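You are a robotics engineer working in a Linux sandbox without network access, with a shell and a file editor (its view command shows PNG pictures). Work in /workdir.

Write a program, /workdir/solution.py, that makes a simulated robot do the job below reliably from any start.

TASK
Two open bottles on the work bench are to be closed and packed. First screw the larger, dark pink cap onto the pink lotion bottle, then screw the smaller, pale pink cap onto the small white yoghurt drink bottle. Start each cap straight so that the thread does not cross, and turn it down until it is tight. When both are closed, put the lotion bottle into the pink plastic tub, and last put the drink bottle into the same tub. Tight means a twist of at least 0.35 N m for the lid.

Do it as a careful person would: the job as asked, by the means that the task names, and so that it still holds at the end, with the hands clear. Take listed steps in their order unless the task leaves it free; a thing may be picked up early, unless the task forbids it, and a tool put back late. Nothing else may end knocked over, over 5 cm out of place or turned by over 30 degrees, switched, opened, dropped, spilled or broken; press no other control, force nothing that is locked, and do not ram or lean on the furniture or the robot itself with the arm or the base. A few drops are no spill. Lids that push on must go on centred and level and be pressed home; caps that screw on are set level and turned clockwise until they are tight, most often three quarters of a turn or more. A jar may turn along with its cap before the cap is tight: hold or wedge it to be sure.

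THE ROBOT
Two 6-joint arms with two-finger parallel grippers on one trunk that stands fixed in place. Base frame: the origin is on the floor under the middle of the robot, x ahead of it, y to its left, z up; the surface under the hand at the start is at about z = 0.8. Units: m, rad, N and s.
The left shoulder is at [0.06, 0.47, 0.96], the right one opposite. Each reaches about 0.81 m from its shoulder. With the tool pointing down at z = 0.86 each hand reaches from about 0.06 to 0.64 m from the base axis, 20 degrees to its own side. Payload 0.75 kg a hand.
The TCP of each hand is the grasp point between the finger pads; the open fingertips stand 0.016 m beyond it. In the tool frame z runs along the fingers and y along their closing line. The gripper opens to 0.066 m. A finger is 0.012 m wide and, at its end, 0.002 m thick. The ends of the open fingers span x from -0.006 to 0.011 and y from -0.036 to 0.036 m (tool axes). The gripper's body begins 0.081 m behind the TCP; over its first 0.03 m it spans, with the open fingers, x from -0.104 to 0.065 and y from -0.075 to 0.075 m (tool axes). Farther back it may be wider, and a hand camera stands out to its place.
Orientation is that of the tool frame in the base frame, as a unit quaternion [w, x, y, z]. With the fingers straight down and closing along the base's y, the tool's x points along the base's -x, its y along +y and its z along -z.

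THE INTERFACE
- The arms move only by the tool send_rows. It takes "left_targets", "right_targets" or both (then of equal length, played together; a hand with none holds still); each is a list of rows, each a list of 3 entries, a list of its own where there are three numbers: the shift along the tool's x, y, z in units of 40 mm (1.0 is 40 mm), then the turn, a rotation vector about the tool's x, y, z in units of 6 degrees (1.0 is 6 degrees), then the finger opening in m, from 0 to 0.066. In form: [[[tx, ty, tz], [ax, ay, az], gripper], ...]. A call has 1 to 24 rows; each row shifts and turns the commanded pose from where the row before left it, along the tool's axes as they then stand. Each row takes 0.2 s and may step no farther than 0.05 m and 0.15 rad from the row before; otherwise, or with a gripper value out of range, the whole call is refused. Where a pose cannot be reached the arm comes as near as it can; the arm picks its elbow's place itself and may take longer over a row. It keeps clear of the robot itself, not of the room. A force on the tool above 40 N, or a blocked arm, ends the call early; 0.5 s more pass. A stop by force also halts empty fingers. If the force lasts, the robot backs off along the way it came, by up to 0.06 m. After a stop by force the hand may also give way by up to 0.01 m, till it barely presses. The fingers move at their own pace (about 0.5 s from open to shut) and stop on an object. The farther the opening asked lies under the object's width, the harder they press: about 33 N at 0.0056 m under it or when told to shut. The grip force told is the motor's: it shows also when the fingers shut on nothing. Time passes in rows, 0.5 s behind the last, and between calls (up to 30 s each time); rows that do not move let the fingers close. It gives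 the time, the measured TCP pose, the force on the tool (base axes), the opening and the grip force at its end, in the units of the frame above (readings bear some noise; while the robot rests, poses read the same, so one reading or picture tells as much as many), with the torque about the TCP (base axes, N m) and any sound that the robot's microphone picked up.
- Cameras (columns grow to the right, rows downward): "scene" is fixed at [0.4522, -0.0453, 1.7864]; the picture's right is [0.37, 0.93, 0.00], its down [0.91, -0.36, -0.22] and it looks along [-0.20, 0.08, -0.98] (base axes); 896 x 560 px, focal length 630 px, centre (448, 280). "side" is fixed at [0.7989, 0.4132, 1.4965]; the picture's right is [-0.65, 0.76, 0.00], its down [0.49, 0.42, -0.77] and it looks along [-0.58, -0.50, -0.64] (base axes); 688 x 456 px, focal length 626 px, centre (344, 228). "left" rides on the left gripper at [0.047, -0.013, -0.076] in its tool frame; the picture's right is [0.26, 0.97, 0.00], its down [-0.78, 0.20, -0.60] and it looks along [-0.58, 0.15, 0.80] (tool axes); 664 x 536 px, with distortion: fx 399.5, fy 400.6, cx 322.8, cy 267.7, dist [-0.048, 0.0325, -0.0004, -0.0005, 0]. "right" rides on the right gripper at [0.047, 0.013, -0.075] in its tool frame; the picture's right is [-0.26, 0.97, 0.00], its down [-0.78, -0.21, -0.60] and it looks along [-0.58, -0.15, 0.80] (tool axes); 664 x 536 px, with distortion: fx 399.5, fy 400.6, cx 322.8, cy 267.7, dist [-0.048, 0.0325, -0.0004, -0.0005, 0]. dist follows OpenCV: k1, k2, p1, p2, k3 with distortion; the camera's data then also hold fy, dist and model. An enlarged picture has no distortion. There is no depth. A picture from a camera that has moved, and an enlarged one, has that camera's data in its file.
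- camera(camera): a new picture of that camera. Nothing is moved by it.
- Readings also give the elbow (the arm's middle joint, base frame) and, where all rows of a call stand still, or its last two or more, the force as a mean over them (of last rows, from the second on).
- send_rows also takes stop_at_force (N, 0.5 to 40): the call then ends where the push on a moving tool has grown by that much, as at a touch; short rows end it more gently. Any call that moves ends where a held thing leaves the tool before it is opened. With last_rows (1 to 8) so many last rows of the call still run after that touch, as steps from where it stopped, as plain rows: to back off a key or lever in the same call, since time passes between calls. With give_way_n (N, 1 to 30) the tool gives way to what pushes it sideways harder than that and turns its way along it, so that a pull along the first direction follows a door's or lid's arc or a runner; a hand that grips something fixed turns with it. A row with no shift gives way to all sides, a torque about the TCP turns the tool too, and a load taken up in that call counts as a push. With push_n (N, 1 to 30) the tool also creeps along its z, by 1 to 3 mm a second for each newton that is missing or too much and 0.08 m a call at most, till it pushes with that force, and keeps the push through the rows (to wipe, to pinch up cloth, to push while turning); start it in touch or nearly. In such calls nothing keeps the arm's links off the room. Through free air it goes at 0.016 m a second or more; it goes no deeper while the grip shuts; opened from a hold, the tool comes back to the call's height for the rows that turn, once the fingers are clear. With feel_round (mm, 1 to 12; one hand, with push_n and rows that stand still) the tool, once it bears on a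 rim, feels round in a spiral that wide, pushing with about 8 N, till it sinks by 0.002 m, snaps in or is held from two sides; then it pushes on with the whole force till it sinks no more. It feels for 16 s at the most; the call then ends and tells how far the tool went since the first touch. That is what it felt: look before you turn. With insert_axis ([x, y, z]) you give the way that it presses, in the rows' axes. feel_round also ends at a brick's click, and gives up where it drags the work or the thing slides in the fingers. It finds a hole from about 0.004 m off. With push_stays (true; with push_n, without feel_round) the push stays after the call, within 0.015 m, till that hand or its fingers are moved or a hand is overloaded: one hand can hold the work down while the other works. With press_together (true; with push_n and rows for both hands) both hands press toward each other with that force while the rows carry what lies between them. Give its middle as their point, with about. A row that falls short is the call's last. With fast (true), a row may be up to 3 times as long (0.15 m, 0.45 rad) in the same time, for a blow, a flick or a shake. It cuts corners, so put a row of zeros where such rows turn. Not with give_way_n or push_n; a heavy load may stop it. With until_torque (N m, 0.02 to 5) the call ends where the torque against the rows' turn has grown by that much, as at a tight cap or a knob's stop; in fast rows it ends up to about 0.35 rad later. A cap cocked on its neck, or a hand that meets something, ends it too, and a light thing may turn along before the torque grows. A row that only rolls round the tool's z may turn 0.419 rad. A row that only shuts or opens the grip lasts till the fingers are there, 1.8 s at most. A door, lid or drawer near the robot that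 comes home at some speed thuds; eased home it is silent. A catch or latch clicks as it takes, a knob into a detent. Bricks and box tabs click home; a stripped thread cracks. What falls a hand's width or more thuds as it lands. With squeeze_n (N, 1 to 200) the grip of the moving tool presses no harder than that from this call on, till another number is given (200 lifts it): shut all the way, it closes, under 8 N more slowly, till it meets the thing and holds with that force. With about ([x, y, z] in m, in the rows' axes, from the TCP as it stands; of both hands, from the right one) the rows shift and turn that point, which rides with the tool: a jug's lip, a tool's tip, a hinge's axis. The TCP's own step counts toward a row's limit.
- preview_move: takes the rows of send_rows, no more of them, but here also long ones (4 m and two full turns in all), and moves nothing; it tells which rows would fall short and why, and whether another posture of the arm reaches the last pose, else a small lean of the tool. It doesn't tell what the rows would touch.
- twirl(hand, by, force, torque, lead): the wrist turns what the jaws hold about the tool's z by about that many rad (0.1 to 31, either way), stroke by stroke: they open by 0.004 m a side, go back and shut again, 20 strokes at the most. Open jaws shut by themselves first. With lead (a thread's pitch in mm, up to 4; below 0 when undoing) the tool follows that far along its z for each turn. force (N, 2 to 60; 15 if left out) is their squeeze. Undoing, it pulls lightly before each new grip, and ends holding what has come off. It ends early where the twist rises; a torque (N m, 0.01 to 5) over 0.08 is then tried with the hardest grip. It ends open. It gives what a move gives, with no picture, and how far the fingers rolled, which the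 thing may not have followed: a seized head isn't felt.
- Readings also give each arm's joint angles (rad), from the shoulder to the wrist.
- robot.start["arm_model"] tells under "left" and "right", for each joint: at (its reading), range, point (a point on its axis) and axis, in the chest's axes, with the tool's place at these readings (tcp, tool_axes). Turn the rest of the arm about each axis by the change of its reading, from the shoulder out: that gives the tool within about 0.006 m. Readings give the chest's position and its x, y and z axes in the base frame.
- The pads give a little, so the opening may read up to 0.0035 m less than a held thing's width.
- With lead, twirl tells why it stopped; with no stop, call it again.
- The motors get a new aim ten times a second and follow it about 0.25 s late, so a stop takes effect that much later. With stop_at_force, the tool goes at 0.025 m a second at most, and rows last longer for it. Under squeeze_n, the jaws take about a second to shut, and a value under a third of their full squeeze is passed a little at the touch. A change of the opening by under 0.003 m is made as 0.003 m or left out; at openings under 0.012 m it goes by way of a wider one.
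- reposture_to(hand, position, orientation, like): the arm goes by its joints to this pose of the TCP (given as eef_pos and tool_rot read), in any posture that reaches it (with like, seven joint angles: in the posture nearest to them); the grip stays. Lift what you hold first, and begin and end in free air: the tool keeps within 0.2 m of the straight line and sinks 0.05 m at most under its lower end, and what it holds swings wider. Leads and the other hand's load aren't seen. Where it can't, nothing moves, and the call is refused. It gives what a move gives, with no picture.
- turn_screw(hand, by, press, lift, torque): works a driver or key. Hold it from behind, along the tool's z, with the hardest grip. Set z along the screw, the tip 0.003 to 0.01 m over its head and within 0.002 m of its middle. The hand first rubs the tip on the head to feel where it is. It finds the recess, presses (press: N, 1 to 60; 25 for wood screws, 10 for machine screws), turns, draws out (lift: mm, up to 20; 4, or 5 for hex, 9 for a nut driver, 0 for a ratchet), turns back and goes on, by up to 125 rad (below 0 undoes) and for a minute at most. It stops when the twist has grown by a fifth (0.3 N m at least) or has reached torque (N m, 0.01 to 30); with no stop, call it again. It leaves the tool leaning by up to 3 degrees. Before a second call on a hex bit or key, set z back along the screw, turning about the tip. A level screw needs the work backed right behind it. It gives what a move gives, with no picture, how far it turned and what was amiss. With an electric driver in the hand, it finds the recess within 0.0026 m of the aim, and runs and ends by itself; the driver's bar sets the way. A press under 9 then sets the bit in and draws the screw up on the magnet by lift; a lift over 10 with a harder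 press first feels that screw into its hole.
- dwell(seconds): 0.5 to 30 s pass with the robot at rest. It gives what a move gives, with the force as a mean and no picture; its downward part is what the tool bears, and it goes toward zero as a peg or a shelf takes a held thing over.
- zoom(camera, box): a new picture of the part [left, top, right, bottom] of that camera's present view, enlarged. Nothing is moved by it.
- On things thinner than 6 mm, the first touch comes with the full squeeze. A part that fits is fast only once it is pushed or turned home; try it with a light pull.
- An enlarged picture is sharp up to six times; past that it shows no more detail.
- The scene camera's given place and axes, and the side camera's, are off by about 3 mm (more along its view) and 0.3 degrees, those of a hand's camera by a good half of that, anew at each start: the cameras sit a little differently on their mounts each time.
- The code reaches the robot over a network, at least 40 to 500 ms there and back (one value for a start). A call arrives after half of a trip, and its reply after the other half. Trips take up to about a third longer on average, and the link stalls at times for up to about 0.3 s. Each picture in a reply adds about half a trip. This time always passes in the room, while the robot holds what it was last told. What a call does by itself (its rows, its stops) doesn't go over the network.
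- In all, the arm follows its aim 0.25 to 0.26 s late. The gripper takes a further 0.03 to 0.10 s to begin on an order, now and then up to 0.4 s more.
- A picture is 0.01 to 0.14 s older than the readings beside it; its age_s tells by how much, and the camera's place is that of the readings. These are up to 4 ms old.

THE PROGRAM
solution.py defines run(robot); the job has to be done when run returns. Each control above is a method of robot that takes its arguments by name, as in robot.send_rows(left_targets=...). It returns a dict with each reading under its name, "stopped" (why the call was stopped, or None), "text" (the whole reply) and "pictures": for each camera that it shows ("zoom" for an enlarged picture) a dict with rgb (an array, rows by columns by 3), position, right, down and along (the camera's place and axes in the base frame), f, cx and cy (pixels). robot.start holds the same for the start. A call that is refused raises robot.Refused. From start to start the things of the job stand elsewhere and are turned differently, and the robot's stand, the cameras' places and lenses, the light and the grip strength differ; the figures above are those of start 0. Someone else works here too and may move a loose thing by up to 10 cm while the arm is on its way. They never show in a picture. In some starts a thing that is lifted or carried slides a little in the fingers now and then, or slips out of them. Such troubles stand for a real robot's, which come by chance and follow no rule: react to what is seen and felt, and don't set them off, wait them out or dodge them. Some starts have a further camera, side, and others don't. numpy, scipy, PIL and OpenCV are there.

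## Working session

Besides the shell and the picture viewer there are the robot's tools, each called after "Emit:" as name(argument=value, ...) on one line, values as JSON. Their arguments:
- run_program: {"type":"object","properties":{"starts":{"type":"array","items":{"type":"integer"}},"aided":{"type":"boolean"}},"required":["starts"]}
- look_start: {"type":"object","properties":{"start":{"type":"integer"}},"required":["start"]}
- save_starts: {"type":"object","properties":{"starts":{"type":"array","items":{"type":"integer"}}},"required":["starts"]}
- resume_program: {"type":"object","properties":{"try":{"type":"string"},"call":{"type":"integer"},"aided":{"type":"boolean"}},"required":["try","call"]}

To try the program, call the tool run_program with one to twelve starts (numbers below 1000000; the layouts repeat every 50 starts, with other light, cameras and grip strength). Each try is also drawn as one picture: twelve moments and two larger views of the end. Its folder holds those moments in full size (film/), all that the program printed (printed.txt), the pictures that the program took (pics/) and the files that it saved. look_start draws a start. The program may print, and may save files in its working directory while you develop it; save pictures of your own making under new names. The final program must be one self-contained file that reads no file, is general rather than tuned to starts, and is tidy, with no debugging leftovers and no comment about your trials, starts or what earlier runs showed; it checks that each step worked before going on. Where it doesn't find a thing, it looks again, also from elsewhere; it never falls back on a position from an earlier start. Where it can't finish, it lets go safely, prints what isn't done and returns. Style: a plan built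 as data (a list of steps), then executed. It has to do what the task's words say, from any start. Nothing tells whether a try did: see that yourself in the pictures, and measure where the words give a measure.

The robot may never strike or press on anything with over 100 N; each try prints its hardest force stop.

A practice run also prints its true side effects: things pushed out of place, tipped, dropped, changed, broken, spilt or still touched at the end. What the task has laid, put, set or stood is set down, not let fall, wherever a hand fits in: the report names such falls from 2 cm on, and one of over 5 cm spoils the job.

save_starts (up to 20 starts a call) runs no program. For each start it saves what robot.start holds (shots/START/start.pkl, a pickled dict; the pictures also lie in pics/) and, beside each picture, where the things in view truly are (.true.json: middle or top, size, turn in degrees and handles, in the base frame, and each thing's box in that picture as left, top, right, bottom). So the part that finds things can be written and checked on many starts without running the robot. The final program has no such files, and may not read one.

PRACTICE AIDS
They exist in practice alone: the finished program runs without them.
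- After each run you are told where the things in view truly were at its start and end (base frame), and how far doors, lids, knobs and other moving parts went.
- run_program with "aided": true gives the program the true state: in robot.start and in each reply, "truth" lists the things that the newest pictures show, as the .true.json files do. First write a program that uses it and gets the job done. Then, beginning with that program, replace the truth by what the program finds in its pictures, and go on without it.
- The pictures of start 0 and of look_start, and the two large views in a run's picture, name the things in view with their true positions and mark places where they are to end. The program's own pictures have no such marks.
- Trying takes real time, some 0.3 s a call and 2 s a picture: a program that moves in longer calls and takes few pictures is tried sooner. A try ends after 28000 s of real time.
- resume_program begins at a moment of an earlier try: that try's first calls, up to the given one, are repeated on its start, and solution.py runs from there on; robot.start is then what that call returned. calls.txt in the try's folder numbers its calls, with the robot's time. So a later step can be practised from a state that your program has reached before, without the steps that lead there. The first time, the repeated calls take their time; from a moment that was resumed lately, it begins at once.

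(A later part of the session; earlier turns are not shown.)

```bash
cd /workdir && cat src/40_vision.py src/50_arm.py
```

```text
# ---------------------------------------------------------------- pictures

# From relative changes of red, green and blue to the channels: not wooden, pink, bright.
CHANNELS = np.array([(0, -3, 3), (1, -2, 1), (1 / 3, 1 / 3, 1 / 3)], np.float32).T
BLACK = 15.0
CLEAR_BENCH = np.array([(0.25, -0.3), (0.6, 0.22)])


def camera_pose(picture):
    axes = np.array([picture["right"], picture["down"], picture["along"]], float).T
    return frame(picture["position"], Rotation.from_matrix(axes).as_matrix())


def sample(image, pixels):
    flat = pixels.reshape(-1, 2).astype(np.float32)
    padded = np.pad(flat, ((0, 1024 - len(flat) % 1024), (0, 0))).reshape(-1, 1024, 2)
    values = cv2.remap(image, padded, None, cv2.INTER_LINEAR, borderMode=cv2.BORDER_REPLICATE)
    return values.reshape(-1, *image.shape[2:])[:len(flat)].reshape(*pixels.shape[:-1], *image.shape[2:])


class View:
    """One picture, with the body of the camera that took it."""

    def __init__(self, picture, camera, wood):
        self.camera, self.pose = camera, camera.pose()
        self.focal = np.array([picture["f"], picture.get("fy", picture["f"])])
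        self.centre = np.array([picture["cx"], picture["cy"]]) - 0.5
        self.lens = np.array(picture.get("dist", np.zeros(5)), float)
        self.colours = cv2.GaussianBlur(picture["rgb"].astype(np.float32), (0, 0), 0.7) + BLACK
        self.size = np.array(self.colours.shape[1::-1])
        self.robot_range = np.full(self.colours.shape[:2], 99, np.float32)
        self.wood = self.bench_colour(wood)
        self.channels = np.log(self.colours / self.wood) @ CHANNELS
        self.smoothed = {}

    @property
    def eye(self):
        return self.pose[:3, 3]

    def project(self, points):
        """Pixels of points; those beside or behind the camera land far outside the picture."""
        ahead = inward(self.pose, points)
        flat = ahead[..., :2] / np.maximum(ahead[..., 2:], 1e-4)
        if self.lens.any():
            k1, k2, p1, p2, k3 = self.lens
            x, y = np.moveaxis(np.clip(flat, -1.6, 1.6), -1, 0)
            r2 = x * x + y * y
            scale = 1 + r2 * (k1 + r2 * (k2 + r2 * k3))
            flat = np.stack([x * scale + 2 * p1 * x * y + p2 * (r2 + 2 * x * x),
                             y * scale + p1 * (r2 + 2 * y * y) + 2 * p2 * x * y], -1)
        return np.where(ahead[..., 2:] > 1e-4, np.clip(flat * self.focal + self.centre, -9999, 9999), -9999)

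    def holds(self, pixels):
        return ((pixels > 2) & (pixels < self.size - 3)).all(-1)

    def bench_colour(self, otherwise):
        x, y = np.meshgrid(*(np.arange(low, high, 0.008) for low, high in CLEAR_BENCH.T))
        pixels = self.project(np.c_[x.ravel(), y.ravel(), np.full(x.size, BENCH)])
        red, green, blue = (colours := sample(self.colours, pixels)).T
        woody = self.holds(pixels) & (red > 0.95 * green) & (red < 1.45 * green) & (blue < 0.92 * green) & (green > 80)
        return np.median(colours[woody], 0) if woody.sum() > 100 else otherwise

    def cover(self, points, margin):
        """Mark a convex part of the robot, with a margin in metres."""
        ahead = inward(self.pose, points)
        points = points[np.abs(ahead[:, :2]).max(1) < 1.5 * ahead[:, 2]]
        if len(points) > 2:
            nearest = np.linalg.norm(points - self.eye, axis=1)
            hull = cv2.convexHull(self.project(points).round().astype(np.int32))
            layer = np.zeros(self.robot_range.shape, np.uint8)
            cv2.fillConvexPoly(layer, hull, 1)
            cv2.polylines(layer, [hull], True, 1, int(min(2 * margin * self.focal[0] / nearest.mean(), 200)) + 1)
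            self.robot_range[layer > 0] = np.minimum(self.robot_range[layer > 0], nearest.min())

    def slopes(self, blur):
        """The channels' rates of change to the right and downward, over about `blur` pixels."""
        if blur not in self.smoothed:
            smooth = cv2.GaussianBlur(self.channels, (0, 0), 0.7 * blur)
            self.smoothed[blur] = [cv2.Sobel(smooth, cv2.CV_32F, *way) * blur / 3 for way in ((1, 0), (0, 1))]
        return self.smoothed[blur]


def crossed(thing, points, directions):
    """Which rays from the points pass through a thing."""
    pose, shape = thing.pose(), thing.shape
    size = np.hypot(shape.radius, shape.height / 2)
    to_middle = outward(pose, UP * shape.height / 2) - points
    run = (to_middle * directions).sum(1)
    near = (np.linalg.norm(to_middle - run[:, None] * directions, axis=1) < size) & (run > -size)
    runs = np.maximum(run[near, None] + np.linspace(-size, size, 48), 0.003)
    along = points[near, None] + directions[near, None] * runs[..., None]
    near[near] = shape.distance(inward(pose, along)).min(1) < size / 48
    return near


class Outline:
    """The edges of a shape at a pose that a view should show, given the other things."""

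    def __init__(self, view, shape, pose, others, most=240):
        table = shape.edges(inward(pose, view.eye))
        pixels = view.project(outward(pose, table[:, :3]))
        gap = max(2.0, 4 * np.ptp(np.clip(pixels, 0, view.size), axis=0).max() / most) if len(table) else 1.0
        table = table[np.unique(np.c_[pixels // gap, table[:, 9]], axis=0, return_index=True)[1]]
        points, normals, change = outward(pose, table[:, :3]), table[:, 3:6] @ pose[:3, :3].T, table[:, 6:9]
        pixels, rays = view.project(points), unit(points - view.eye)
        ranges = np.linalg.norm(points - view.eye, axis=1)
        robot = sample(view.robot_range, pixels.round())
        shown = view.holds(pixels) & (robot > ranges + 0.003)
        landing = (points + rays * ((BENCH - points[:, 2:]) / np.minimum(rays[:, 2:], -1e-6)))[:, :2]
        on_wood = (robot > 9) & ((landing > CLEAR_BENCH[0]) & (landing < CLEAR_BENCH[1])).all(1)
        for other in others:
            shown &= ~crossed(other, points, -rays)
            on_wood &= ~crossed(other, points, rays)
        change[(change[:, 0] != 0) & ~on_wood] = ANY
        self.share = shown.sum() / max(len(shown), 1)
        self.points, self.normals, self.change, self.pixels, self.ranges, rays = (
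            a[shown] for a in (points, normals, change, pixels, ranges, rays))
        across = unit(view.project(self.points + 1e-4 * np.cross(self.normals, rays)) - self.pixels)[:, ::-1] * (1, -1)
        scale = ((view.project(self.points + 1e-5 * self.normals) - self.pixels) * across).sum(1) / 1e-5
        self.across, self.scale = across * np.sign(scale)[:, None], np.abs(scale)

    def __len__(self):
        return len(self.points)

    def response(self, slope):
        """How strongly changes of colour, one row an edge point, are of the kind expected."""
        expected = (slope * self.change[:, None]).sum(-1)
        return np.where(self.change.any(1)[:, None], expected, np.linalg.norm(slope * (0.7, 0.7, 0.7), axis=-1))

    def measure(self, view, reach):
        """How many pixels from each point the likeliest edge lies, and its strength."""
        offsets = np.arange(-np.ceil(2.5 * reach) - 2, np.ceil(2.5 * reach) + 2.1, 0.5)
        lines = self.pixels[:, None] + self.across[:, None] * offsets[:, None]
        along = (self.across[:, ::-1] * (1, -1))[:, None]
        colours = sum(sample(view.colours, lines + shift * along) for shift in (-1.5, 0, 1.5))
        strength = self.response((colours[:, 4:] - colours[:, :-4]) / colours.mean(1, keepdims=True) @ CHANNELS)
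        lines, offsets = lines[:, 3:-3], offsets[3:-3]
        before, here, after = strength[:, :-2], strength[:, 1:-1], strength[:, 2:]
        usable = view.holds(lines) & (sample(view.robot_range, lines.round()) > self.ranges[:, None] + 0.003)
        merit = ((here >= before) & (here > after) & usable) * np.sqrt(np.maximum(here, 0))
        best = (np.arange(len(self)), (merit * np.exp(-0.35 * (offsets / reach) ** 2)).argmax(1))
        bend = np.minimum(before - 2 * here + after, -1e-6)[best]
        found = merit[best] > 0
        return (offsets[best[1]] + 0.25 * (before - after)[best] / bend) * found, here[best] * found


def paint_fits(view, skin, pixels):
    """From 0 to 1: how well the colour at each pixel suits the skin point that it stands for."""
    figure, pink, _ = np.moveaxis(sample(view.channels, pixels), -1, 0)
    beyond = np.maximum(np.maximum(skin[:, 3:4] - pink, pink - skin[:, 4:5]), 0)
    return np.exp(-(beyond / 0.12) ** 2) * np.clip(figure / 0.25, 0, 1)


def shown_skin(view, shape, pose, others):
    skin = shape.skin(inward(pose, view.eye))
    skin[:, :3] = points = outward(pose, skin[:, :3])
    pixels = view.project(points)
    shown = view.holds(pixels) & (sample(view.robot_range, pixels.round()) > np.linalg.norm(points - view.eye, axis=1))
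    for other in others:
        shown &= ~crossed(other, points, unit(view.eye - points))
    return skin[shown]


def promise(view, shape, pose, others, steps, blur):
    """A rough score for each of many small steps from a pose."""
    outline, skin = Outline(view, shape, pose, others, most=70), shown_skin(view, shape, pose, others)
    if len(outline) < 8:
        return np.zeros(len(steps))

    def pixels_of(points):
        return view.project(points[:, None] + steps[:, :3] + np.cross(steps[:, 3:], (points - pose[:3, 3])[:, None]))

    pixels = pixels_of(outline.points)
    slope = sum(sample(image, pixels) * outline.across[:, None, i:i + 1] for i, image in enumerate(view.slopes(blur)))
    score = (np.clip(outline.response(slope) / 0.3, -0.2, 1) * view.holds(pixels)).mean(0)
    skin = skin[::len(skin) // 24 + 1]
    return score * (0.3 + 0.7 * paint_fits(view, skin, pixels_of(skin[:, :3])).mean(0)) if len(skin) else score


@dataclass
class Match:
    """A shape laid over a view: its pose and covariance, and how well it fits."""
    pose: np.ndarray
    covariance: np.ndarray
    outline: Outline
    fit: float = 0.0
    paint: float = 0.0

    @property
    def in_view(self):
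        return len(self.outline) >= 20 and self.outline.share > 0.15

    @property
    def good(self):
        return self.in_view and self.fit > 0.5 and self.paint > (0.5 if self.fit < 0.7 else 0.15)


def refine(view, shape, pose, others, expected, covariance, reach):
    """Draw a shape from a first pose onto the edges, held back toward the pose expected."""
    stiffness = np.linalg.inv(covariance)
    for reach in np.r_[np.geomspace(reach, 1.5, int(2.5 * np.log(reach))), 1.2, 1.2]:
        outline = Outline(view, shape, pose, others)
        if len(outline) < 8:
            return Match(pose, covariance, outline)
        gaps, strengths = outline.measure(view, reach)
        rows = outline.scale[:, None] * np.c_[outline.normals, np.cross(outline.points - pose[:3, 3], outline.normals)]
        noise = np.hypot(0.4 * reach, 0.00015 * outline.scale)
        trust = np.clip(strengths / 0.15, 0, 1) ** 2 * min(1, 25 / len(outline)) / noise**2
        pull, step = stiffness @ step_between(pose, expected), np.zeros(6)
        for _ in range(5):
            weights = trust / (1 + ((gaps - rows @ step) / (1.5 * noise)) ** 2) ** 2
            information = rows.T @ (rows * weights[:, None]) + stiffness
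            step = np.linalg.solve(information, rows.T @ (weights * gaps) + pull)
        pose = moved(pose, step)
    outline.hits = (strengths > 0.05) & (np.abs(gaps - rows @ step) < 1.5 * noise)
    outline.gaps, outline.strengths = gaps - rows @ step, strengths
    skin = shown_skin(view, shape, pose, others) if hasattr(shape, "skin") else []
    paint = paint_fits(view, skin, view.project(skin[:, None, :3])).mean() if len(skin) > 3 else 1.0
    return Match(pose, np.linalg.inv(information), outline, outline.hits.mean(), paint)


def match_near(view, shape, expected, covariance, others):
    """Find a shape within the covariance of the pose expected."""
    middle = outward(expected, UP * shape.height / 2)
    ray, distance = unit(middle - view.eye), np.linalg.norm(middle - view.eye)
    sideways = unit(np.cross(ray, view.pose[:3, 1]))
    size, scale = np.hypot(shape.radius, shape.height / 2), view.focal[0] / distance
    to_pixels = scale * np.array([[*sideways, 0, 0, 0], [*np.cross(ray, sideways), 0, 0, 0], [0, 0, 0, *ray * size / 2]])
    to_pixels = to_pixels @ lever(middle - expected[:3, 3])
    spread = to_pixels @ covariance @ to_pixels.T
    sigmas = np.sqrt(np.diag(spread))
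    unmoved = refine(view, shape, expected, others, expected, covariance, 3)
    if sigmas.max() < 1.5:
        return unmoved
    blur = int(np.clip(max(scale * shape.radius / 8, sigmas.max() / 12), 2, 6))
    counts = np.minimum(3.5 * sigmas // blur, (40, 40, 3))
    grid = blur * np.stack(np.meshgrid(*(np.arange(-n, n + 1) for n in counts)), -1).reshape(-1, 3)
    scaled = grid @ np.linalg.inv(spread)
    surprise = (scaled * grid).sum(1)
    steps, surprise = (scaled @ to_pixels @ covariance)[surprise < 16], surprise[surprise < 16]
    best = (promise(view, shape, expected, others, steps, blur) - 0.005 * surprise).argmax()
    shifted = refine(view, shape, moved(expected, steps[best]), others, expected, covariance, 1.5 * blur + 2)
    return max(shifted, unmoved, key=lambda match: match.fit * match.in_view)


# ---------------------------------------------------------------- an arm

ROW_SHIFT, ROW_TURN, ROW_TIME, ROWS_A_CALL = 0.04, np.radians(6), 0.2, 24


def pose_read(reply, hand):
    w, x, y, z = reply[hand + "_tool_rot"]
    return frame(reply[hand + "_eef_pos"], Rotation.from_quat([x, y, z, w]).as_matrix())


def row(shift=(0, 0, 0), turn=(0, 0, 0), opening=FULL_OPENING):
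    return [np.round(np.divide(shift, ROW_SHIFT), 6).tolist(), np.round(np.divide(turn, ROW_TURN), 6).tolist(),
            float(opening)]


def eased(length):
    """Shares of a way, row by row, that is so many full rows long, with a gentle start and end."""
    count = int(np.ceil(length)) + (2 if length > 1 else 0)
    paces = np.minimum(np.minimum(np.arange(count) + 1, count - np.arange(count)), 2)
    return np.cumsum(paces) / paces.sum() if count > 1 else np.ones(1)


def off_by(pose, goal):
    """The miss of a pose, where 1 is about as near as the arm comes."""
    miss = step_between(pose, goal)
    return max(np.linalg.norm(miss[:2]) / 0.0007, abs(miss[2]) / 0.0018, np.linalg.norm(miss[3:]) / 0.01)


def unstretching(angles):
    """Postures from these angles up and over to an easy bend of the elbow.

    In a stretched arm, the friction of shoulder and elbow reads as a force that is large enough to stop
    the robot when the two turn against each other. On this way they turn in the same sense.
    """
    bend = EASY_ELBOW - angles[2]
    if bend < 0.06:
        return [angles]
    top = angles + (bend / 2 + 0.04) * (PITCH_JOINT - SHOULDER) + 0.04 * (PITCH_JOINT - ELBOW)
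    return [angles, top, top + 0.05 * (SHOULDER - PITCH_JOINT) + (bend + 0.04) * (ELBOW - PITCH_JOINT)]


class Arm:
    """One arm: its readings, and where its tool and camera truly are."""

    def __init__(self, estimate, hand, start):
        self.hand, self.estimate = hand, estimate
        self.joints = Joints(estimate, hand)
        self.tool = Body(estimate, hand + " tool", Hand(hand, FULL_OPENING), self.joints, frame(), TOOL_SLACK)
        self.tool.play = TOOL_SLACK / 4
        mount = inverse(pose_read(start, hand)) @ camera_pose(start["pictures"][hand])
        self.camera = Body(estimate, hand, None, self.tool, mount, HAND_CAMERA_ERROR)
        self.opening, self.load, self.calibrations = FULL_OPENING, None, 0
        self.take_readings(start)
        self.aim = self.joints.read

    def take_readings(self, reply):
        self.width = reply[self.hand + "_width"]
        self.force = np.array(reply[self.hand + "_force"])
        self.moment = np.array(reply[self.hand + "_moment"])
        self.tool.shape = Hand(self.hand, self.width)
        self.take_pose(pose_read(reply, self.hand), np.delete(reply[self.hand + "_joint angles"], 2))

    def take_pose(self, pose, joints):
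        """Adopt a pose as read. The farther the arm has gone, the less is known of its slack."""
        weights = np.repeat((20, 2), 3)
        motions = joint_motions(self.hand, joints, pose[:3, 3]) * weights[:, None]
        miss = step_between(links(self.hand, joints)[0], pose) * weights
        joints = joints + np.linalg.solve(motions.T @ motions + np.eye(6), motions.T @ miss)
        kept = np.exp(-np.linalg.norm((joints - self.joints.read) * (1, 1, 1, 0.5, 0.5, 0.3)) / 0.8)
        self.joints.read = joints
        self.tool.place = moved(frame(), kept * step_between(frame(), self.tool.place))
        self.estimate.fade(self.tool, kept, (1 - kept**2) * TOOL_SLACK)

    def pose(self):
        return self.tool.pose()

    def angles(self):
        return self.joints.read + self.joints.offsets

    def angles_for(self, pose, like=None):
        """True joint angles for a true pose, or None if the arm cannot take it."""
        angles = joints_for(self.hand, pose @ inverse(self.tool.place), self.angles() if like is None else like)
        return angles if angles is not None and within_limits(angles - self.joints.offsets) else None

    def pose_at(self, angles):
        return links(self.hand, angles)[0] @ self.tool.place

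    def sinking(self, angles):
        """The turn of the shoulder that lowers the tool, for each metre."""
        return -SHOULDER / joint_motions(self.hand, angles, self.pose_at(angles)[:3, 3])[2, 1]

    def bones(self, angles):
        """Shoulder, elbow and wrist, after the foot of the arm's base."""
        pivots = links(self.hand, angles)[1]
        return np.array([pivots[0] - 0.13 * UP, *pivots[1:4]])

    def softness(self, joints):
        """How far the command must lead each joint against gravity, and against friction."""
        tool, pivots, _ = links(self.hand, joints)
        wrist, tip = (np.linalg.norm((point - pivots[0])[:2]) for point in (pivots[3], tool[:3, 3]))
        shoulder = 0.035 * wrist + 0.02 * tip - 0.003
        return (np.array([0, -shoulder, -0.007, 0, -0.025 * (tip - wrist), 0]),
                np.array([0.0025, 0.005 + 0.45 * shoulder, 0.0075, 0.003, 0.004, 0.003]))

    def rows(self, path):
        """The rows that lead through a list of true joint angles, with the lead that the soft joints need."""
        joints = np.array([self.angles(), *path]) - self.joints.offsets
        lead, aims = self.aim - joints[0] - self.softness(joints[0])[0], [self.aim]
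        for i in range(1, len(joints)):
            gravity, friction = self.softness(joints[i])
            way = joints[min(i + 2, len(joints) - 1)] - joints[i - 1]
            sense = np.sign(way) * (np.abs(way) > 0.0006)
            lead = np.where(sense, sense * np.maximum(friction, sense * lead * (np.abs(way) < 0.02)), lead)
            aims.append(joints[i] + gravity + lead)
        return self.rows_through(aims), aims[-1]

    def rows_through(self, aims, turn=0.135):
        rows = []
        for before, after in zip(aims, aims[1:]):
            size = step_between(links(self.hand, before)[0], links(self.hand, after)[0]).reshape(2, 3)
            parts = int(max(*np.linalg.norm(size, axis=1) / (0.045, turn), abs(after[5] - before[5]) / 0.4)) + 1
            poses = [links(self.hand, aim)[0] for aim in np.linspace(before, after, parts + 1)]
            steps = [inverse(a) @ b for a, b in zip(poses, poses[1:])]
            rows += [row(step[:3, 3], turn_of(step[:3, :3]), self.opening) for step in steps]
        return rows

    def note_move(self, before, aim):
        """After a free move, each joint that has gone the way it was led sits at its friction's limit."""
        gravity, friction = self.softness(self.joints.read)
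        lead, gone = aim - self.joints.read - gravity, self.joints.read - before
        self.aim = np.where(gone * np.sign(lead) > 0.004, self.joints.read + gravity + np.sign(lead) * friction, aim)
```

```bash
cd /workdir && cat src/60_world.py src/70_motion.py
```

```text
# ---------------------------------------------------------------- seeing the bench

SHAPES = {"tub": TUB, "lotion bottle": LOTION, "drink bottle": DRINK, "large cap": BIG_CAP, "small cap": SMALL_CAP}
SEARCHED = np.array([(0.2, -0.4), (0.76, 0.4)])


class Bench:
    """The robot, the things of the job, and the looking for them."""

    def __init__(self, robot):
        self.robot, self.estimate = robot, Estimate()
        self.arms = {hand: Arm(self.estimate, hand, robot.start) for hand in SIDE}
        self.things = {name: Body(self.estimate, name, shape) for name, shape in SHAPES.items()}
        self.fixed = {name: picture for name, picture in robot.start["pictures"].items() if name not in SIDE}
        self.cameras = {name: Body(self.estimate, name, None, None, camera_pose(picture), FIXED_CAMERA_ERROR)
                        for name, picture in self.fixed.items()}
        self.cameras.update({hand: arm.camera for hand, arm in self.arms.items()})
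        self.surveyed, self.tight = False, set()
        self.wood = dict.fromkeys(self.cameras, np.array([205, 180, 145], np.float32))
        for name, picture in robot.start["pictures"].items():
            self.view_of(name, picture)

    def known(self, *left_out):
        return [thing for thing in self.things.values() if thing.placed() and thing not in left_out]

    def parts(self, thing):
        """A thing and what is on it."""
        return [thing] + [other for other in self.known() if other.parent is thing]

    def in_tub(self, thing):
        return thing.parent is self.things["tub"]

    def over_tub(self, thing):
        tub = self.things["tub"]
        return tub.placed() and TUB.beside(inward(tub.pose(), thing.pose()[:3, 3])) < 0

    def seen(self, thing, matches):
        """Whether a thing, or what is on it, is among the good matches."""
        return any(matches[part].good for part in self.parts(thing) if part in matches)

    def view_of(self, name, picture):
        """A view with the robot's own parts marked in it."""
        own = self.arms.get(name)
        view = View(picture, self.cameras[name], self.wood[name])
        self.wood[name] = view.wood
        if own and own.load is None and own.width > 0.05 and own.calibrations < 3:
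            self.calibrate(own, view)
        for arm in self.arms.values():
            parts = arm.tool.shape.parts
            for part in parts[:2 * len(FINGER_BLOCKS)] if arm is own else parts:
                view.cover(outward(arm.pose(), part), 0.0007 if arm is own else 0.003)
            bones = arm.bones(arm.angles())
            ball = LINK_RADIUS * unit(np.array(list(itertools.product((-1, 0, 1), repeat=3))))
            for start, end in () if arm is own else zip(bones, bones[1:]):
                view.cover((np.linspace(start, end, 12)[:, None] + ball).reshape(-1, 3), 0.005)
        return view

    def calibrate(self, arm, view):
        """Learn how the hand's camera sits from where it shows the open fingers."""
        covariance = self.estimate.relative(arm.tool, arm.camera)[1]
        match = refine(view, arm.tool.shape, arm.pose(), [], arm.pose(), covariance, 5 if arm.calibrations else 16)
        if match.fit > 0.6:
            self.estimate.correct(arm.tool, arm.camera, match.pose, match.covariance)
            arm.calibrations += 1
            view.pose = arm.camera.pose()
        return match

    def take_in(self, view, thing, match):
        if match.good:
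            self.estimate.correct(thing, view.camera, match.pose, match.covariance)
            view.pose = view.camera.pose()
        return match

    def follow(self, view, thing):
        """Find a thing near where it is thought to be."""
        view.pose, covariance = view.camera.pose(), self.estimate.relative(thing, view.camera)[1]
        return self.take_in(view, thing, match_near(view, thing.shape, thing.pose(), covariance, self.known(thing)))

    def follow_all(self, view):
        """Find all known things in a view, the plainest first; gives a match for each."""
        shares = {thing: Outline(view, thing.shape, thing.pose(), self.known(thing), most=60).share
                  for thing in self.known()}
        order = sorted((thing for thing in shares if shares[thing] > 0.1), key=lambda thing: -shares[thing])
        matches = {thing: self.follow(view, thing) for thing in order}
        for i, thing in enumerate(order):
            if not matches[thing].good and any(matches[later].good for later in order[i:]):
                matches[thing] = self.follow(view, thing)
        return matches

    def found(self, view, thing):
        """Find a thing that is not where it was thought to be, and then what is on it."""
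        match = self.search(view, thing)
        if match and match.good:
            for part in self.parts(thing)[1:]:
                self.follow(view, part)
        return bool(match and match.good)

    def search(self, view, thing):
        """Look for a thing all over the bench; nothing changes if the view does not show it."""
        shape, others = thing.shape, self.known(*self.parts(thing))
        tile, pitch = (0.14, 0.009) if shape is TUB else (0.07, 0.003)
        within = np.arange(-tile / 2, tile / 2, pitch)
        steps = np.array([(x, y, 0, 0, 0, 0) for x in within for y in within])
        candidates = []
        for x, y in itertools.product(*(np.arange(low + tile / 2, high, tile) for low, high in SEARCHED.T)):
            middle = np.array([x, y, BENCH + shape.height / 2])
            if not view.holds(view.project(middle + steps[:, :3])).any():
                continue
            blur = int(np.clip(round(pitch * view.focal[0] / np.linalg.norm(middle - view.eye)), 1, 10))
            for heading in np.arange(0, np.pi, np.pi / 20 if shape is TUB else np.pi):
                pose = frame((x, y, BENCH), about_z(heading))
                scores = promise(view, shape, pose, others, steps, blur)
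                candidates.append((scores.max(), moved(pose, steps[scores.argmax()]), blur))
        matches = []
        for _, pose, blur in sorted(candidates, key=lambda candidate: -candidate[0])[:5]:
            with supposing(thing, pose):
                matches.append(refine(view, shape, pose, self.known(thing), pose, ROUGHLY, 1.5 * blur + 2))
        matches = [match for match in matches if match.good and match.paint > 0.5 and match.outline.share > 0.3]
        if not matches:
            return None
        best = max(matches, key=lambda match: match.fit * match.paint)
        thing.settle(None, frame((*best.pose[:2, 3], BENCH), about_z(turn_of(best.pose[:3, :3])[2])), ON_BENCH)
        covariance = self.estimate.relative(thing, view.camera)[1]
        return self.take_in(view, thing, refine(view, shape, best.pose, self.known(thing), thing.pose(), covariance, 3))

    # ------------------------------------------------------------ looking

    def picture(self, name):
        return self.view_of(name, self.robot.camera(camera=name)["pictures"][name])

    def sight(self, arm, *needed, view=None):
        """Find the known things with a hand's camera, and make sure of those that are needed."""
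        view = view or self.picture(arm.hand)
        matches = self.follow_all(view)
        for thing in needed:
            if not self.seen(thing, matches):
                self.doubt(thing, 4)
                self.doubt(arm.tool, 4)
                if not [part for part in self.parts(thing) if self.follow(view, part).good]:
                    raise Trouble(f"the {thing.name} is not where it was")

    def watch(self, thing):
        """Look at a thing with the fixed cameras, and make sure of it if any of them can show it."""
        around = outward(thing.pose(), 1.6 * thing.shape.hull())
        views = filter(None, (self.zoom(name, around) for name in sorted(self.fixed)))
        matches = [self.follow_all(view).get(thing) for view in views]
        if any(match and match.in_view for match in matches) and not any(match and match.good for match in matches):
            raise Trouble(f"the {thing.name} is not where it was")

    def doubt(self, thing, scale=1.0):
        """Allow for a thing having been nudged on the bench, or having slid in the fingers or on its neck."""
        self.estimate.fade(thing, 1.0, scale**2 * thing.play)

    def zoom(self, name, points):
        """A view from a fixed camera that is enlarged round some points; None if it does not show them."""
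        whole = View(self.fixed[name], self.cameras[name], self.wood[name])
        pixels = whole.project(points)
        low, high = np.maximum(pixels.min(0), 0), np.minimum(pixels.max(0), whole.size)
        if np.any(high - low < 12):
            return None
        return self.view_of(name, self.robot.zoom(camera=name, box=[int(v) for v in (*low, *high)])["pictures"]["zoom"])

    # ------------------------------------------------------------ room to move

    def clearance(self, arm, angles, ignored=(), hand=None):
        """The least distance of an arm with its load, at these joint angles, from the stand and the things."""
        hand, pose = hand or arm.tool.shape, arm.pose_at(angles)
        points, radii = self.bulk(arm, angles, hand)
        least = np.hypot(np.maximum(points[:, 0] - STAND_FRONT, 0), np.maximum(points[:, 2] - radii - STAND_TOP, 0)).min()
        for thing in self.known(*ignored, *self.riding(arm)):
            local = inward(thing.pose(), points)
            near = np.hypot(local[:, 0], local[:, 1]) < thing.shape.radius + 0.08
            least = (thing.shape.distance(local[near]) - radii[near]).min(initial=least)
            if thing.shape is TUB and least < 0.02:
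                least = min(least, hand.distance(inward(pose, outward(thing.pose(), TUB_RIM))).min())
        return least

    def freedom(self, arm, angles):
        """The same, but also from the bench and the other arm."""
        points, radii = self.bulk(arm, angles, arm.tool.shape)
        other = self.other(arm)
        local = inward(other.pose(), points)
        near = np.linalg.norm(local + 0.1 * UP, axis=1) < 0.22
        start, end = other.bones(other.angles())[2:]
        along = np.clip((points - start) @ (end - start) / FOREARM**2, 0, 1)[:, None]
        return min((other.tool.shape.distance(local[near]) - radii[near]).min(initial=self.clearance(arm, angles)),
                   (np.linalg.norm(points - start - along * (end - start), axis=1) - radii).min() - LINK_RADIUS,
                   (points[:, 2] - radii).min() - BENCH)

    def bulk(self, arm, angles, hand):
        """Points of the hand, its load and the forearm, and the radius round each."""
        pose = arm.pose_at(angles)
        points = np.vstack([outward(pose, hand.hull())]
                           + [outward(pose @ inverse(arm.pose()) @ thing.pose(), thing.shape.hull())
                              for thing in self.riding(arm)])
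        return (np.vstack([points, np.linspace(*arm.bones(angles)[2:], 16)]),
                np.r_[np.zeros(len(points)), np.full(16, LINK_RADIUS)])

    def riding(self, arm):
        return [thing for thing in self.known() if self.carrier(thing) is arm]

    def other(self, arm):
        return next(other for other in self.arms.values() if other is not arm)

    def carrier(self, thing):
        """The arm that a thing rides on, if any."""
        while thing.parent is not None and thing in self.things.values():
            thing = thing.parent
        return next((arm for arm in self.arms.values() if arm.tool is thing), None)

    # ------------------------------------------------------------ moving

    def take(self, reply, moving):
        """Take in the readings after a move, and see to it that nothing has left the fingers."""
        for arm in self.arms.values():
            arm.take_readings(reply)
        stopped = reply["stopped"] or ("out of reach" if "out of reach" in reply["text"] else None)
        if stopped:
            moving.aim = moving.joints.read
        for arm in self.arms.values():
            if arm.load and arm.width < EMPTY:
                lost, arm.load = arm.load, None
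                if lost.parent is arm.tool:
                    lost.settle(None, None, ON_BENCH)
                raise Trouble(f"the {lost.name} has slipped out of the {arm.hand} hand")
        return stopped

    def send(self, arm, rows, **options):
        for first in range(0, len(rows), ROWS_A_CALL):
            targets = {arm.hand + "_targets": rows[first:first + ROWS_A_CALL]}
            if stopped := self.take(self.robot.send_rows(**targets, **options), arm):
                return stopped
        return None

    def drive(self, arm, path, **options):
        """Move through a list of true joint angles; tells why the arm stopped, if it did."""
        before, (rows, aim) = arm.joints.read, arm.rows(path)
        stopped = self.send(arm, rows, **options)
        if not stopped:
            arm.note_move(before, aim)
        return stopped

    def reposture(self, arm, angles):
        """Move by the joints, as is needed where the wrist straightens on the way."""
        joints = angles - arm.joints.offsets
        aim = joints + arm.softness(joints)[0]
        pose = links(arm.hand, aim)[0]
        x, y, z, w = Rotation.from_matrix(pose[:3, :3]).as_quat()
        reply = self.robot.reposture_to(hand=arm.hand, position=pose[:3, 3].tolist(), orientation=[w, x, y, z],
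                                        like=np.insert(aim, 2, 0).tolist())
        arm.aim = aim
        return self.take(reply, arm)

    def set_fingers(self, arm, opening, **options):
        arm.opening = float(np.clip(opening, 0, FULL_OPENING))
        return self.send(arm, [row(opening=arm.opening)], **options)

    def command(self, arm, aim, turn=0.135):
        """Give the joints a new aim, as it is, with at most that much turn a row."""
        stopped = self.send(arm, arm.rows_through([arm.aim, aim], turn))
        if not stopped:
            arm.aim = aim
        return stopped

    def roll(self, arm, angle, pace, sink=0.0):
        """Turn the hand about its own axis, clockwise as seen from behind, while it sinks by so much."""
        step = -SIDE[arm.hand] * angle * ROLL + sink * arm.sinking(arm.angles())
        return self.command(arm, arm.aim + step, pace)

    def rest(self, arm, sinking=0.0):
        """Take back the command's lead, so that the soft joints do not creep on, or only downward."""
        gravity, friction = arm.softness(arm.joints.read)
        return self.command(arm, arm.joints.read + gravity + sinking * friction * SHOULDER)

    def straight_path(self, arm, goal, speed, like=None):
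        """True joint angles, row by row, that take the tool straight to a pose; None if out of reach."""
        angles = arm.angles() if like is None else like
        start = arm.pose_at(angles)
        step, path = step_between(start, goal), []
        for share in eased(max(np.linalg.norm(step[:3]), 0.25 * np.linalg.norm(step[3:])) / (speed * ROW_TIME)):
            angles = arm.angles_for(moved(start, share * step), angles)
            if angles is None:
                return None
            path.append(angles)
        return path

    def slide(self, arm, goal, speed=0.08, **options):
        """Move the tool straight to a pose."""
        path = self.straight_path(arm, goal, speed)
        if path is None:
            raise Trouble(f"the {arm.hand} arm does not reach that far")
        return self.drive(arm, path, **options)

    def reach(self, arm, goal, speed=0.08, leeway=1.0):
        """Move straight to a pose, and make up for what the soft joints leave undone."""
        for _ in range(5):
            stopped = self.slide(arm, goal, speed)
            if off_by(arm.pose(), goal) < leeway:
                return
        if stopped:
            raise Trouble(f"the {arm.hand} arm was stopped on its way")

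    def leg(self, arm, start, end, speed=0.15):
        """True joint angles, row by row, evenly from one posture to another."""
        sweep = joint_motions(arm.hand, (start + end) / 2, arm.pose_at(start)[:3, 3]) @ (end - start)
        length = max(np.linalg.norm(sweep * np.repeat((1, 0.3), 3)) / (speed * ROW_TIME), np.abs(end - start).sum() / 0.22)
        return [start + share * (end - start) for share in eased(length)] if length > 0.01 else []

    def route(self, arm, goal):
        """Legs that lead through free air to the goal angles, over things where need be."""
        start, lift = arm.angles(), PITCH_JOINT - SHOULDER
        leaving, arriving = unstretching(start), unstretching(goal)[::-1]
        lifts = sorted(itertools.product((0, 0.1, 0.2, 0.35, 0.5), repeat=2), key=sum)
        detours = [[leaving[-1] + first * lift, *between, arriving[0] + last * lift]
                   for between in ([], [PARKED]) for first, last in lifts]
        ends = [(arm.pose_at(angles)[:3, 3], self.freedom(arm, angles) - 0.002) for angles in (start, goal)]

        def free(angles, margin):
            place = arm.pose_at(angles)[:3, 3]
            return self.freedom(arm, angles) > min(margin, *(room + 0.25 * np.linalg.norm(place - end)
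                                                               for end, room in ends))

        limits = JOINT_LOW + arm.joints.offsets + 0.08, JOINT_HIGH + arm.joints.offsets - 0.08
        for margin, vias in itertools.product((0.04, 0.025, 0.012, 0.003), detours):
            corners = [start, *np.clip([*leaving[1:], *vias, *arriving[:-1]], *limits), goal]
            legs = [self.leg(arm, a, b) for a, b in zip(corners, corners[1:])]
            if all(free(angles, margin) for leg in legs for angles in leg):
                return [leg for leg in legs if leg]
        raise Trouble(f"no free way for the {arm.hand} arm")

    def fly(self, arm, pose):
        """Go through free air to a pose."""
        angles = arm.angles_for(pose, PARKED)
        if angles is None:
            raise Trouble(f"the {arm.hand} arm does not reach that far")
        self.travel(arm, angles)

    def travel(self, arm, goal):
        """Go through free air to the goal angles."""
        for _ in range(6):
            for leg in self.route(arm, goal):
                wrist = np.array([arm.angles(), *leg])[:, 4] - arm.joints.offsets[4]
                straightens = wrist.min() < 0.15 and wrist.max() > -0.15
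                if self.reposture(arm, leg[-1]) if straightens else self.drive(arm, leg):
                    break
            if np.abs(step_between(arm.pose(), arm.pose_at(goal)) * np.repeat((1, 0.15), 3)).max() < 0.018:
                return
        raise Trouble(f"the {arm.hand} arm does not get where it should")

    def come_to(self, arm, goal, needed, leeway=1.0):
        """Go to a pose that is worked out anew after each look, till a look bears it out."""
        for _ in range(4):
            self.reach(arm, goal(), leeway=leeway)
            self.sight(arm, *needed)
            if off_by(arm.pose(), goal()) < 1.5 * leeway:
                return
        if off_by(arm.pose(), goal()) > 3 * leeway:
            raise Trouble(f"the {arm.hand} hand does not come near enough to its place")

    def raised(self, arm, pose, height):
        """The pose from which the shoulder alone brings the hand down by a height to this pose."""
        angles = arm.angles_for(pose)
        if angles is None:
            raise Trouble(f"the {arm.hand} arm does not reach that far")
        return arm.pose_at(angles - height * arm.sinking(angles))

    def lower(self, arm, goal, short):
        """Line the fingertips up with a goal by the wrist and sink by the shoulder till they are `short` of it.

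        The waist and the elbow stay at rest, so that their friction cannot spoil the aim.
        """
        angles, tip = arm.angles(), outward(arm.pose(), UP * FINGERTIP)
        motions, step = joint_motions(arm.hand, angles, tip)[:3], np.zeros(6)
        step[[1, 3, 4]] = np.linalg.solve(motions[:, [1, 3, 4]], outward(goal, UP * FINGERTIP) - tip)
        step[1] = max(step[1] + short / motions[2, 1], 0)
        if self.drive(arm, [angles + share * step for share in eased(np.linalg.norm(motions @ step) / 0.003)]):
            raise Trouble(f"the {arm.hand} arm was stopped on its way")
```

```bash
cd /workdir && cat src/80_plan.py
```

```text
# ---------------------------------------------------------------- where the hands can work

@dataclass(frozen=True)
class Closure:
    """A bottle with its cap, and the hand that turns the cap. Heights count from the bottle's foot."""
    bottle: str
    cap: str
    capper: str
    waist: float        # where the other hand holds the bottle
    start: float        # the cap's lower edge when it rests on the start of the thread
    home: float         # the cap's lower edge when it is screwed home
    fingers: float      # the fingertips' height while they turn the cap
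    spare: float        # the fingertips' height over the bench as they take the cap

    @property
    def holder(self):
        return "right" if self.capper == "left" else "left"


LOTION_CLOSURE = Closure("lotion bottle", "large cap", "left", waist=0.066, start=0.1045, home=0.1, fingers=0.107, spare=0.005)
DRINK_CLOSURE = Closure("drink bottle", "small cap", "right", waist=0.063, start=0.0993, home=0.097, fingers=0.0975, spare=0.0015)
CLOSURES = (LOTION_CLOSURE, DRINK_CLOSURE)
BOTTLES = {closure.bottle: closure for closure in CLOSURES}

ROOM = 0.008
PAD = np.array([0.003, 0.0, 0.011])
HOLDING_LEAN, HOLDING_PAD = np.radians(83), np.array([0.0, 0.0, 0.007])
HOLDING_APPROACH = ((0.058, 0.035), (0.045, 0.0), (0.0, 0.0))
WORK_SPOTS = [np.array([x, y, BENCH]) for x in np.arange(0.27, 0.46, 0.02) for y in np.arange(-0.22, 0.21, 0.02)]
TUB_SPOTS = [np.array([end * x, y, TUB.floor])
             for end in (1, -1) for x in (0.014, 0.021, 0.028, 0.035, 0.042, 0.048) for y in (0, -0.008, 0.008)]


def bearing(hand, pose):
    x, y, _ = pose[:3, 3] - shoulder_of(hand)
    return np.arctan2(y, x)


def grip_on(pose, height, axes, pad):
    """The tool's pose that puts a point of the hand at a height on the axis of a thing."""
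    axes = turned(np.cross(UP, pose[:3, 2])) @ axes
    return frame(outward(pose, UP * height) - axes @ pad, axes)


def backed(pose, back, up=0.0):
    return moved(pose, UP * up - pose[:3, 2] * back)


def cap_grip(arm, pose, height, roll, off_axis=0.0):
    """Fingers straight down, with their tips at a height on a thing."""
    return grip_on(pose, height, pointing(bearing(arm.hand, pose), 0, roll), np.array([off_axis, 0, FINGERTIP]))


def side_grip(pose, height, heading):
    return grip_on(pose, height, pointing(heading, HOLDING_LEAN), HOLDING_PAD)


def top_of(bench, closure):
    """Where a bottle is carried: the height and the width of its cap, or else of its neck."""
    bottle, cap = bench.things[closure.bottle], bench.things[closure.cap]
    if cap.parent is bottle:
        return closure.home + 0.63 * cap.shape.height, 2 * cap.shape.radius
    return bottle.shape.height - 0.004, 2 * bottle.shape.profile[-1, 0]


def top_grip(bench, closure, pose, heading, lean):
    return grip_on(pose, top_of(bench, closure)[0], pointing(heading, lean), PAD)


def room_at(bench, arm, poses, opening, ignored):
    """The least clearance at some poses; below zero if the arm cannot take one of them well."""
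    postures = [arm.angles_for(pose, PARKED) if wrist_reach(arm.hand, pose) < EASY_REACH else None for pose in poses]
    if any(angles is None or abs(angles[4] - arm.joints.offsets[4]) < 0.2 for angles in postures):
        return -1.0
    hand = Hand(arm.hand, opening)
    return min(bench.clearance(arm, angles, ignored, hand) for angles in postures)


def roomiest(choices, room_of, ample=0.02):
    """The first choice with ample room, or else the roomiest that has enough, or else None."""
    best, most = None, ROOM
    for choice in choices:
        room = room_of(choice)
        if room > most:
            best, most = choice, room
        if room > ample:
            break
    return best


def fanned(step, widest):
    """Angles to both sides, the smallest first."""
    return [0.0] + [sign * angle for angle in np.arange(step, widest + step / 2, step) for sign in (1, -1)]


def taking_roll(bench, closure):
    """The hand's roll for taking the cap off the bench."""
    arm, cap = bench.arms[closure.capper], bench.things[closure.cap]
    return roomiest(fanned(0.2, 2.6), lambda roll: room_at(
        bench, arm, [cap_grip(arm, cap.pose(), closure.spare + up, roll) for up in (0, 0.03, 0.06)],
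        2 * cap.shape.radius + 0.018, [cap]))


def holding_heading(bench, closure):
    """The heading from which the other hand comes to hold the bottle."""
    arm, pose = bench.arms[closure.holder], bench.things[closure.bottle].pose()
    return roomiest([bearing(arm.hand, pose) + angle for angle in fanned(0.15, 0.9)], lambda heading: room_at(
        bench, arm, [backed(side_grip(pose, closure.waist, heading), *way) for way in HOLDING_APPROACH],
        FULL_OPENING, bench.parts(bench.things[closure.bottle])))


def workable(bench, closure):
    """Whether both hands have the room and the reach to close the bottle where it stands."""
    arm, bottle, cap = bench.arms[closure.capper], bench.things[closure.bottle], bench.things[closure.cap]
    poses = [cap_grip(arm, bottle.pose(), bottle.shape.height + 0.045, 0.0)]
    poses += [cap_grip(arm, bottle.pose(), closure.fingers, roll) for roll in np.linspace(-2.4, 2.4, 7)]
    with supposing(cap, None):
        if room_at(bench, arm, poses, 0.052, [bottle]) < ROOM or holding_heading(bench, closure) is None:
            return False
    return cap.parent is not None or taking_roll(bench, closure) is not None


def lifting_heading(bench, closure, arm, lean):
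    """The heading from which a leaning hand takes the bottle by its top."""
    pose, opening = bench.things[closure.bottle].pose(), top_of(bench, closure)[1] + 0.018
    return roomiest([bearing(arm.hand, pose) + angle for angle in fanned(0.25, 1.0)], lambda heading: room_at(
        bench, arm, [backed(top_grip(bench, closure, pose, heading, lean), *way) for way in ((0, 0), (0, 0.02), (0.05, 0.02))],
        opening, bench.parts(bench.things[closure.bottle])))


@dataclass
class Shift:
    """How a bottle is carried just over the bench to another spot."""
    closure: Closure
    arm: Arm
    lean: float
    heading: float
    spot: np.ndarray


def way_to(bench, closure, spot):
    """A shift of a bottle straight to a spot, or None if there is no room for one."""
    bottle = bench.things[closure.bottle]
    parts, start = bench.parts(bottle), bottle.pose()[:3, 3]
    places = [frame(point) for point in np.linspace(start, spot, int(np.linalg.norm(spot - start) / 0.02) + 2)]
    hull = np.vstack([outward(place, bottle.shape.hull()) for place in places[1:]])
    if any(thing.shape.distance(inward(thing.pose(), hull)).min() < 1.5 * ROOM for thing in bench.known(*parts)):
        return None
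    for lean, arm in itertools.product(np.radians((15, 25, 35, 45)), bench.arms.values()):
        heading = lifting_heading(bench, closure, arm, lean)
        if heading is not None and room_at(bench, arm, [backed(top_grip(bench, closure, place, heading, lean), 0, 0.008)
                                                        for place in places], 0.05, parts) > ROOM:
            return Shift(closure, arm, lean, heading, spot)
    return None


def helpful_shift(bench, closures, suits):
    """The shortest shift of one of these bottles after which the bench suits, or None."""
    for closure in closures:
        bottle = bench.things[closure.bottle]
        for spot in sorted(WORK_SPOTS, key=lambda spot: np.linalg.norm(spot - bottle.pose()[:3, 3])):
            with supposing(bottle, frame(spot)):
                if not suits():
                    continue
                safely = all(with_offset(bottle, spot + offset, suits) for offset in on_circle(0.008, 0, CIRCLE[::40]))
            shift = safely and way_to(bench, closure, spot)
            if shift:
                return shift
    return None


def with_offset(bottle, spot, suits):
    with supposing(bottle, frame(spot)):
        return suits()


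@dataclass
class Stowing:
    """How a bottle goes into the tub: to which spot in it, and how far over the floor it is let go."""
    cost: float
    arm: Arm
    spot: np.ndarray
    heading: float
    lean: float
    gap: float
    reach: float


def least_lean(hand, point, heading, reach=EASY_REACH):
    """How far the hand must lean toward a heading for its pads to reach a point; 90 degrees if no lean will do."""
    leans = np.linspace(0, np.pi / 2, 91)
    wrists = point - (HAND_LENGTH + PAD[2]) * on_circle(np.sin(leans), -np.cos(leans), heading)
    return leans[np.linalg.norm(wrists - shoulder_of(hand), axis=1) < reach - 0.002].min(initial=np.pi / 2)


def stowing_at(bench, closure, spot, taken):
    """The gentlest way to stand a bottle on a spot in the tub, beside the bottles on the spots taken.

    Far out, the hand has to lean so much that the rim keeps it from bringing the bottle quite down.
    """
    tub, (height, width) = bench.things["tub"].pose(), top_of(bench, closure)
    place, stands = frame(outward(tub, spot)), bench.things[closure.bottle].pose()
    crowding = max(abs(spot[0]) - 0.04, 0) + sum(max(0.062 - np.linalg.norm((spot - other)[:2]), 0) for other in taken)
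    ways = []
    for arm in bench.arms.values():
        hull = Hand(arm.hand, width + 0.007).hull()
        hull = hull[hull[:, 2] > -0.1]
        fetching = least_lean(arm.hand, outward(stands, UP * (height + 0.02)), bearing(arm.hand, stands))
        for angle, reach in itertools.product(fanned(0.13, 0.8), (EASY_REACH, FULL_REACH)):
            heading = bearing(arm.hand, place) + angle
            needed = max(0.2, least_lean(arm.hand, outward(place, UP * (height + 0.01)), heading, reach))
            for lean in {needed, max(needed, fetching)}:
                if lean < 1.05:
                    points = inward(tub, outward(grip_on(place, height, pointing(heading, lean), PAD), hull))
                    gap, wide_gap = (headroom_lacking(points, taken, margin) for margin in (0.004, 0.011))
                    cost = (gap + 0.3 * (wide_gap - gap) + 0.001 * abs(angle) + 0.1 * abs(spot[1])
                            + 0.004 * (lean < fetching) + 0.1 * (reach - EASY_REACH) + 0.7 * crowding)
                    ways.append(Stowing(cost, arm, spot, heading, lean, gap, reach))
    return min(ways, key=lambda way: way.cost, default=None)


def headroom_lacking(points, taken, margin):
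    """How far points in the tub's frame must rise to keep a margin from its rim and the bottles in it."""
    beside = [(np.abs(TUB.beside(points * (1, 1, 0) + UP * TUB.height) + TUB.wall / 2) - TUB.wall / 2, TUB.height)]
    beside += [(np.linalg.norm((points - spot)[:, :2], axis=1) - BIG_CAP.radius, 0.125) for spot in taken]
    return max((top + np.sqrt(margin**2 - np.maximum(side[side < margin], 0) ** 2) - points[side < margin, 2]).max(initial=0)
               for side, top in beside)


def best_stowing(bench, closures, taken):
    """The gentlest way for the first of some bottles, with a thought for those that follow."""
    ways = [stowing_at(bench, closures[0], spot, taken) for spot in TUB_SPOTS
            if all(np.linalg.norm((spot - other)[:2]) > 0.046 for other in taken)]
    best = None
    for way in sorted(filter(None, ways), key=lambda way: way.cost):
        if closures[1:] and (best is None or way.cost < best.cost):
            following = best_stowing(bench, closures[1:], [*taken, way.spot])
            way.cost = np.hypot(way.cost, following.cost if following else 1.0)
        if best is None or way.cost < best.cost:
            best = way
    return best


def carrying(arm, place, axes):
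    """The tool's pose, with about these axes, that gives its load a place and the axis of that place."""
    held = arm.load.place
    axes = turned(np.cross(axes @ held[:3, 2], place[:3, 2])) @ axes
    axes = turned(np.cross(axes @ held[:3, 2], place[:3, 2])) @ axes
    return frame(place[:3, 3] - axes @ held[:3, 3], axes)


def held_over(arm, foot, heading, reach):
    """The tool's pose that holds a bottle by its top with the foot at a point, as upright as a reach allows."""
    lean = np.arccos(np.clip(-arm.load.place[2, 2], -1, 1))

    def tilted(tilt):
        return carrying(arm, frame(foot, about_z(heading) @ about_y(-tilt)), pointing(heading, lean + tilt))

    tilts = np.linspace(0.8, 0, 41)
    reaches = np.maximum.accumulate([wrist_reach(arm.hand, tilted(tilt)) for tilt in tilts])
    return tilted(np.interp(reach, reaches, tilts))
```

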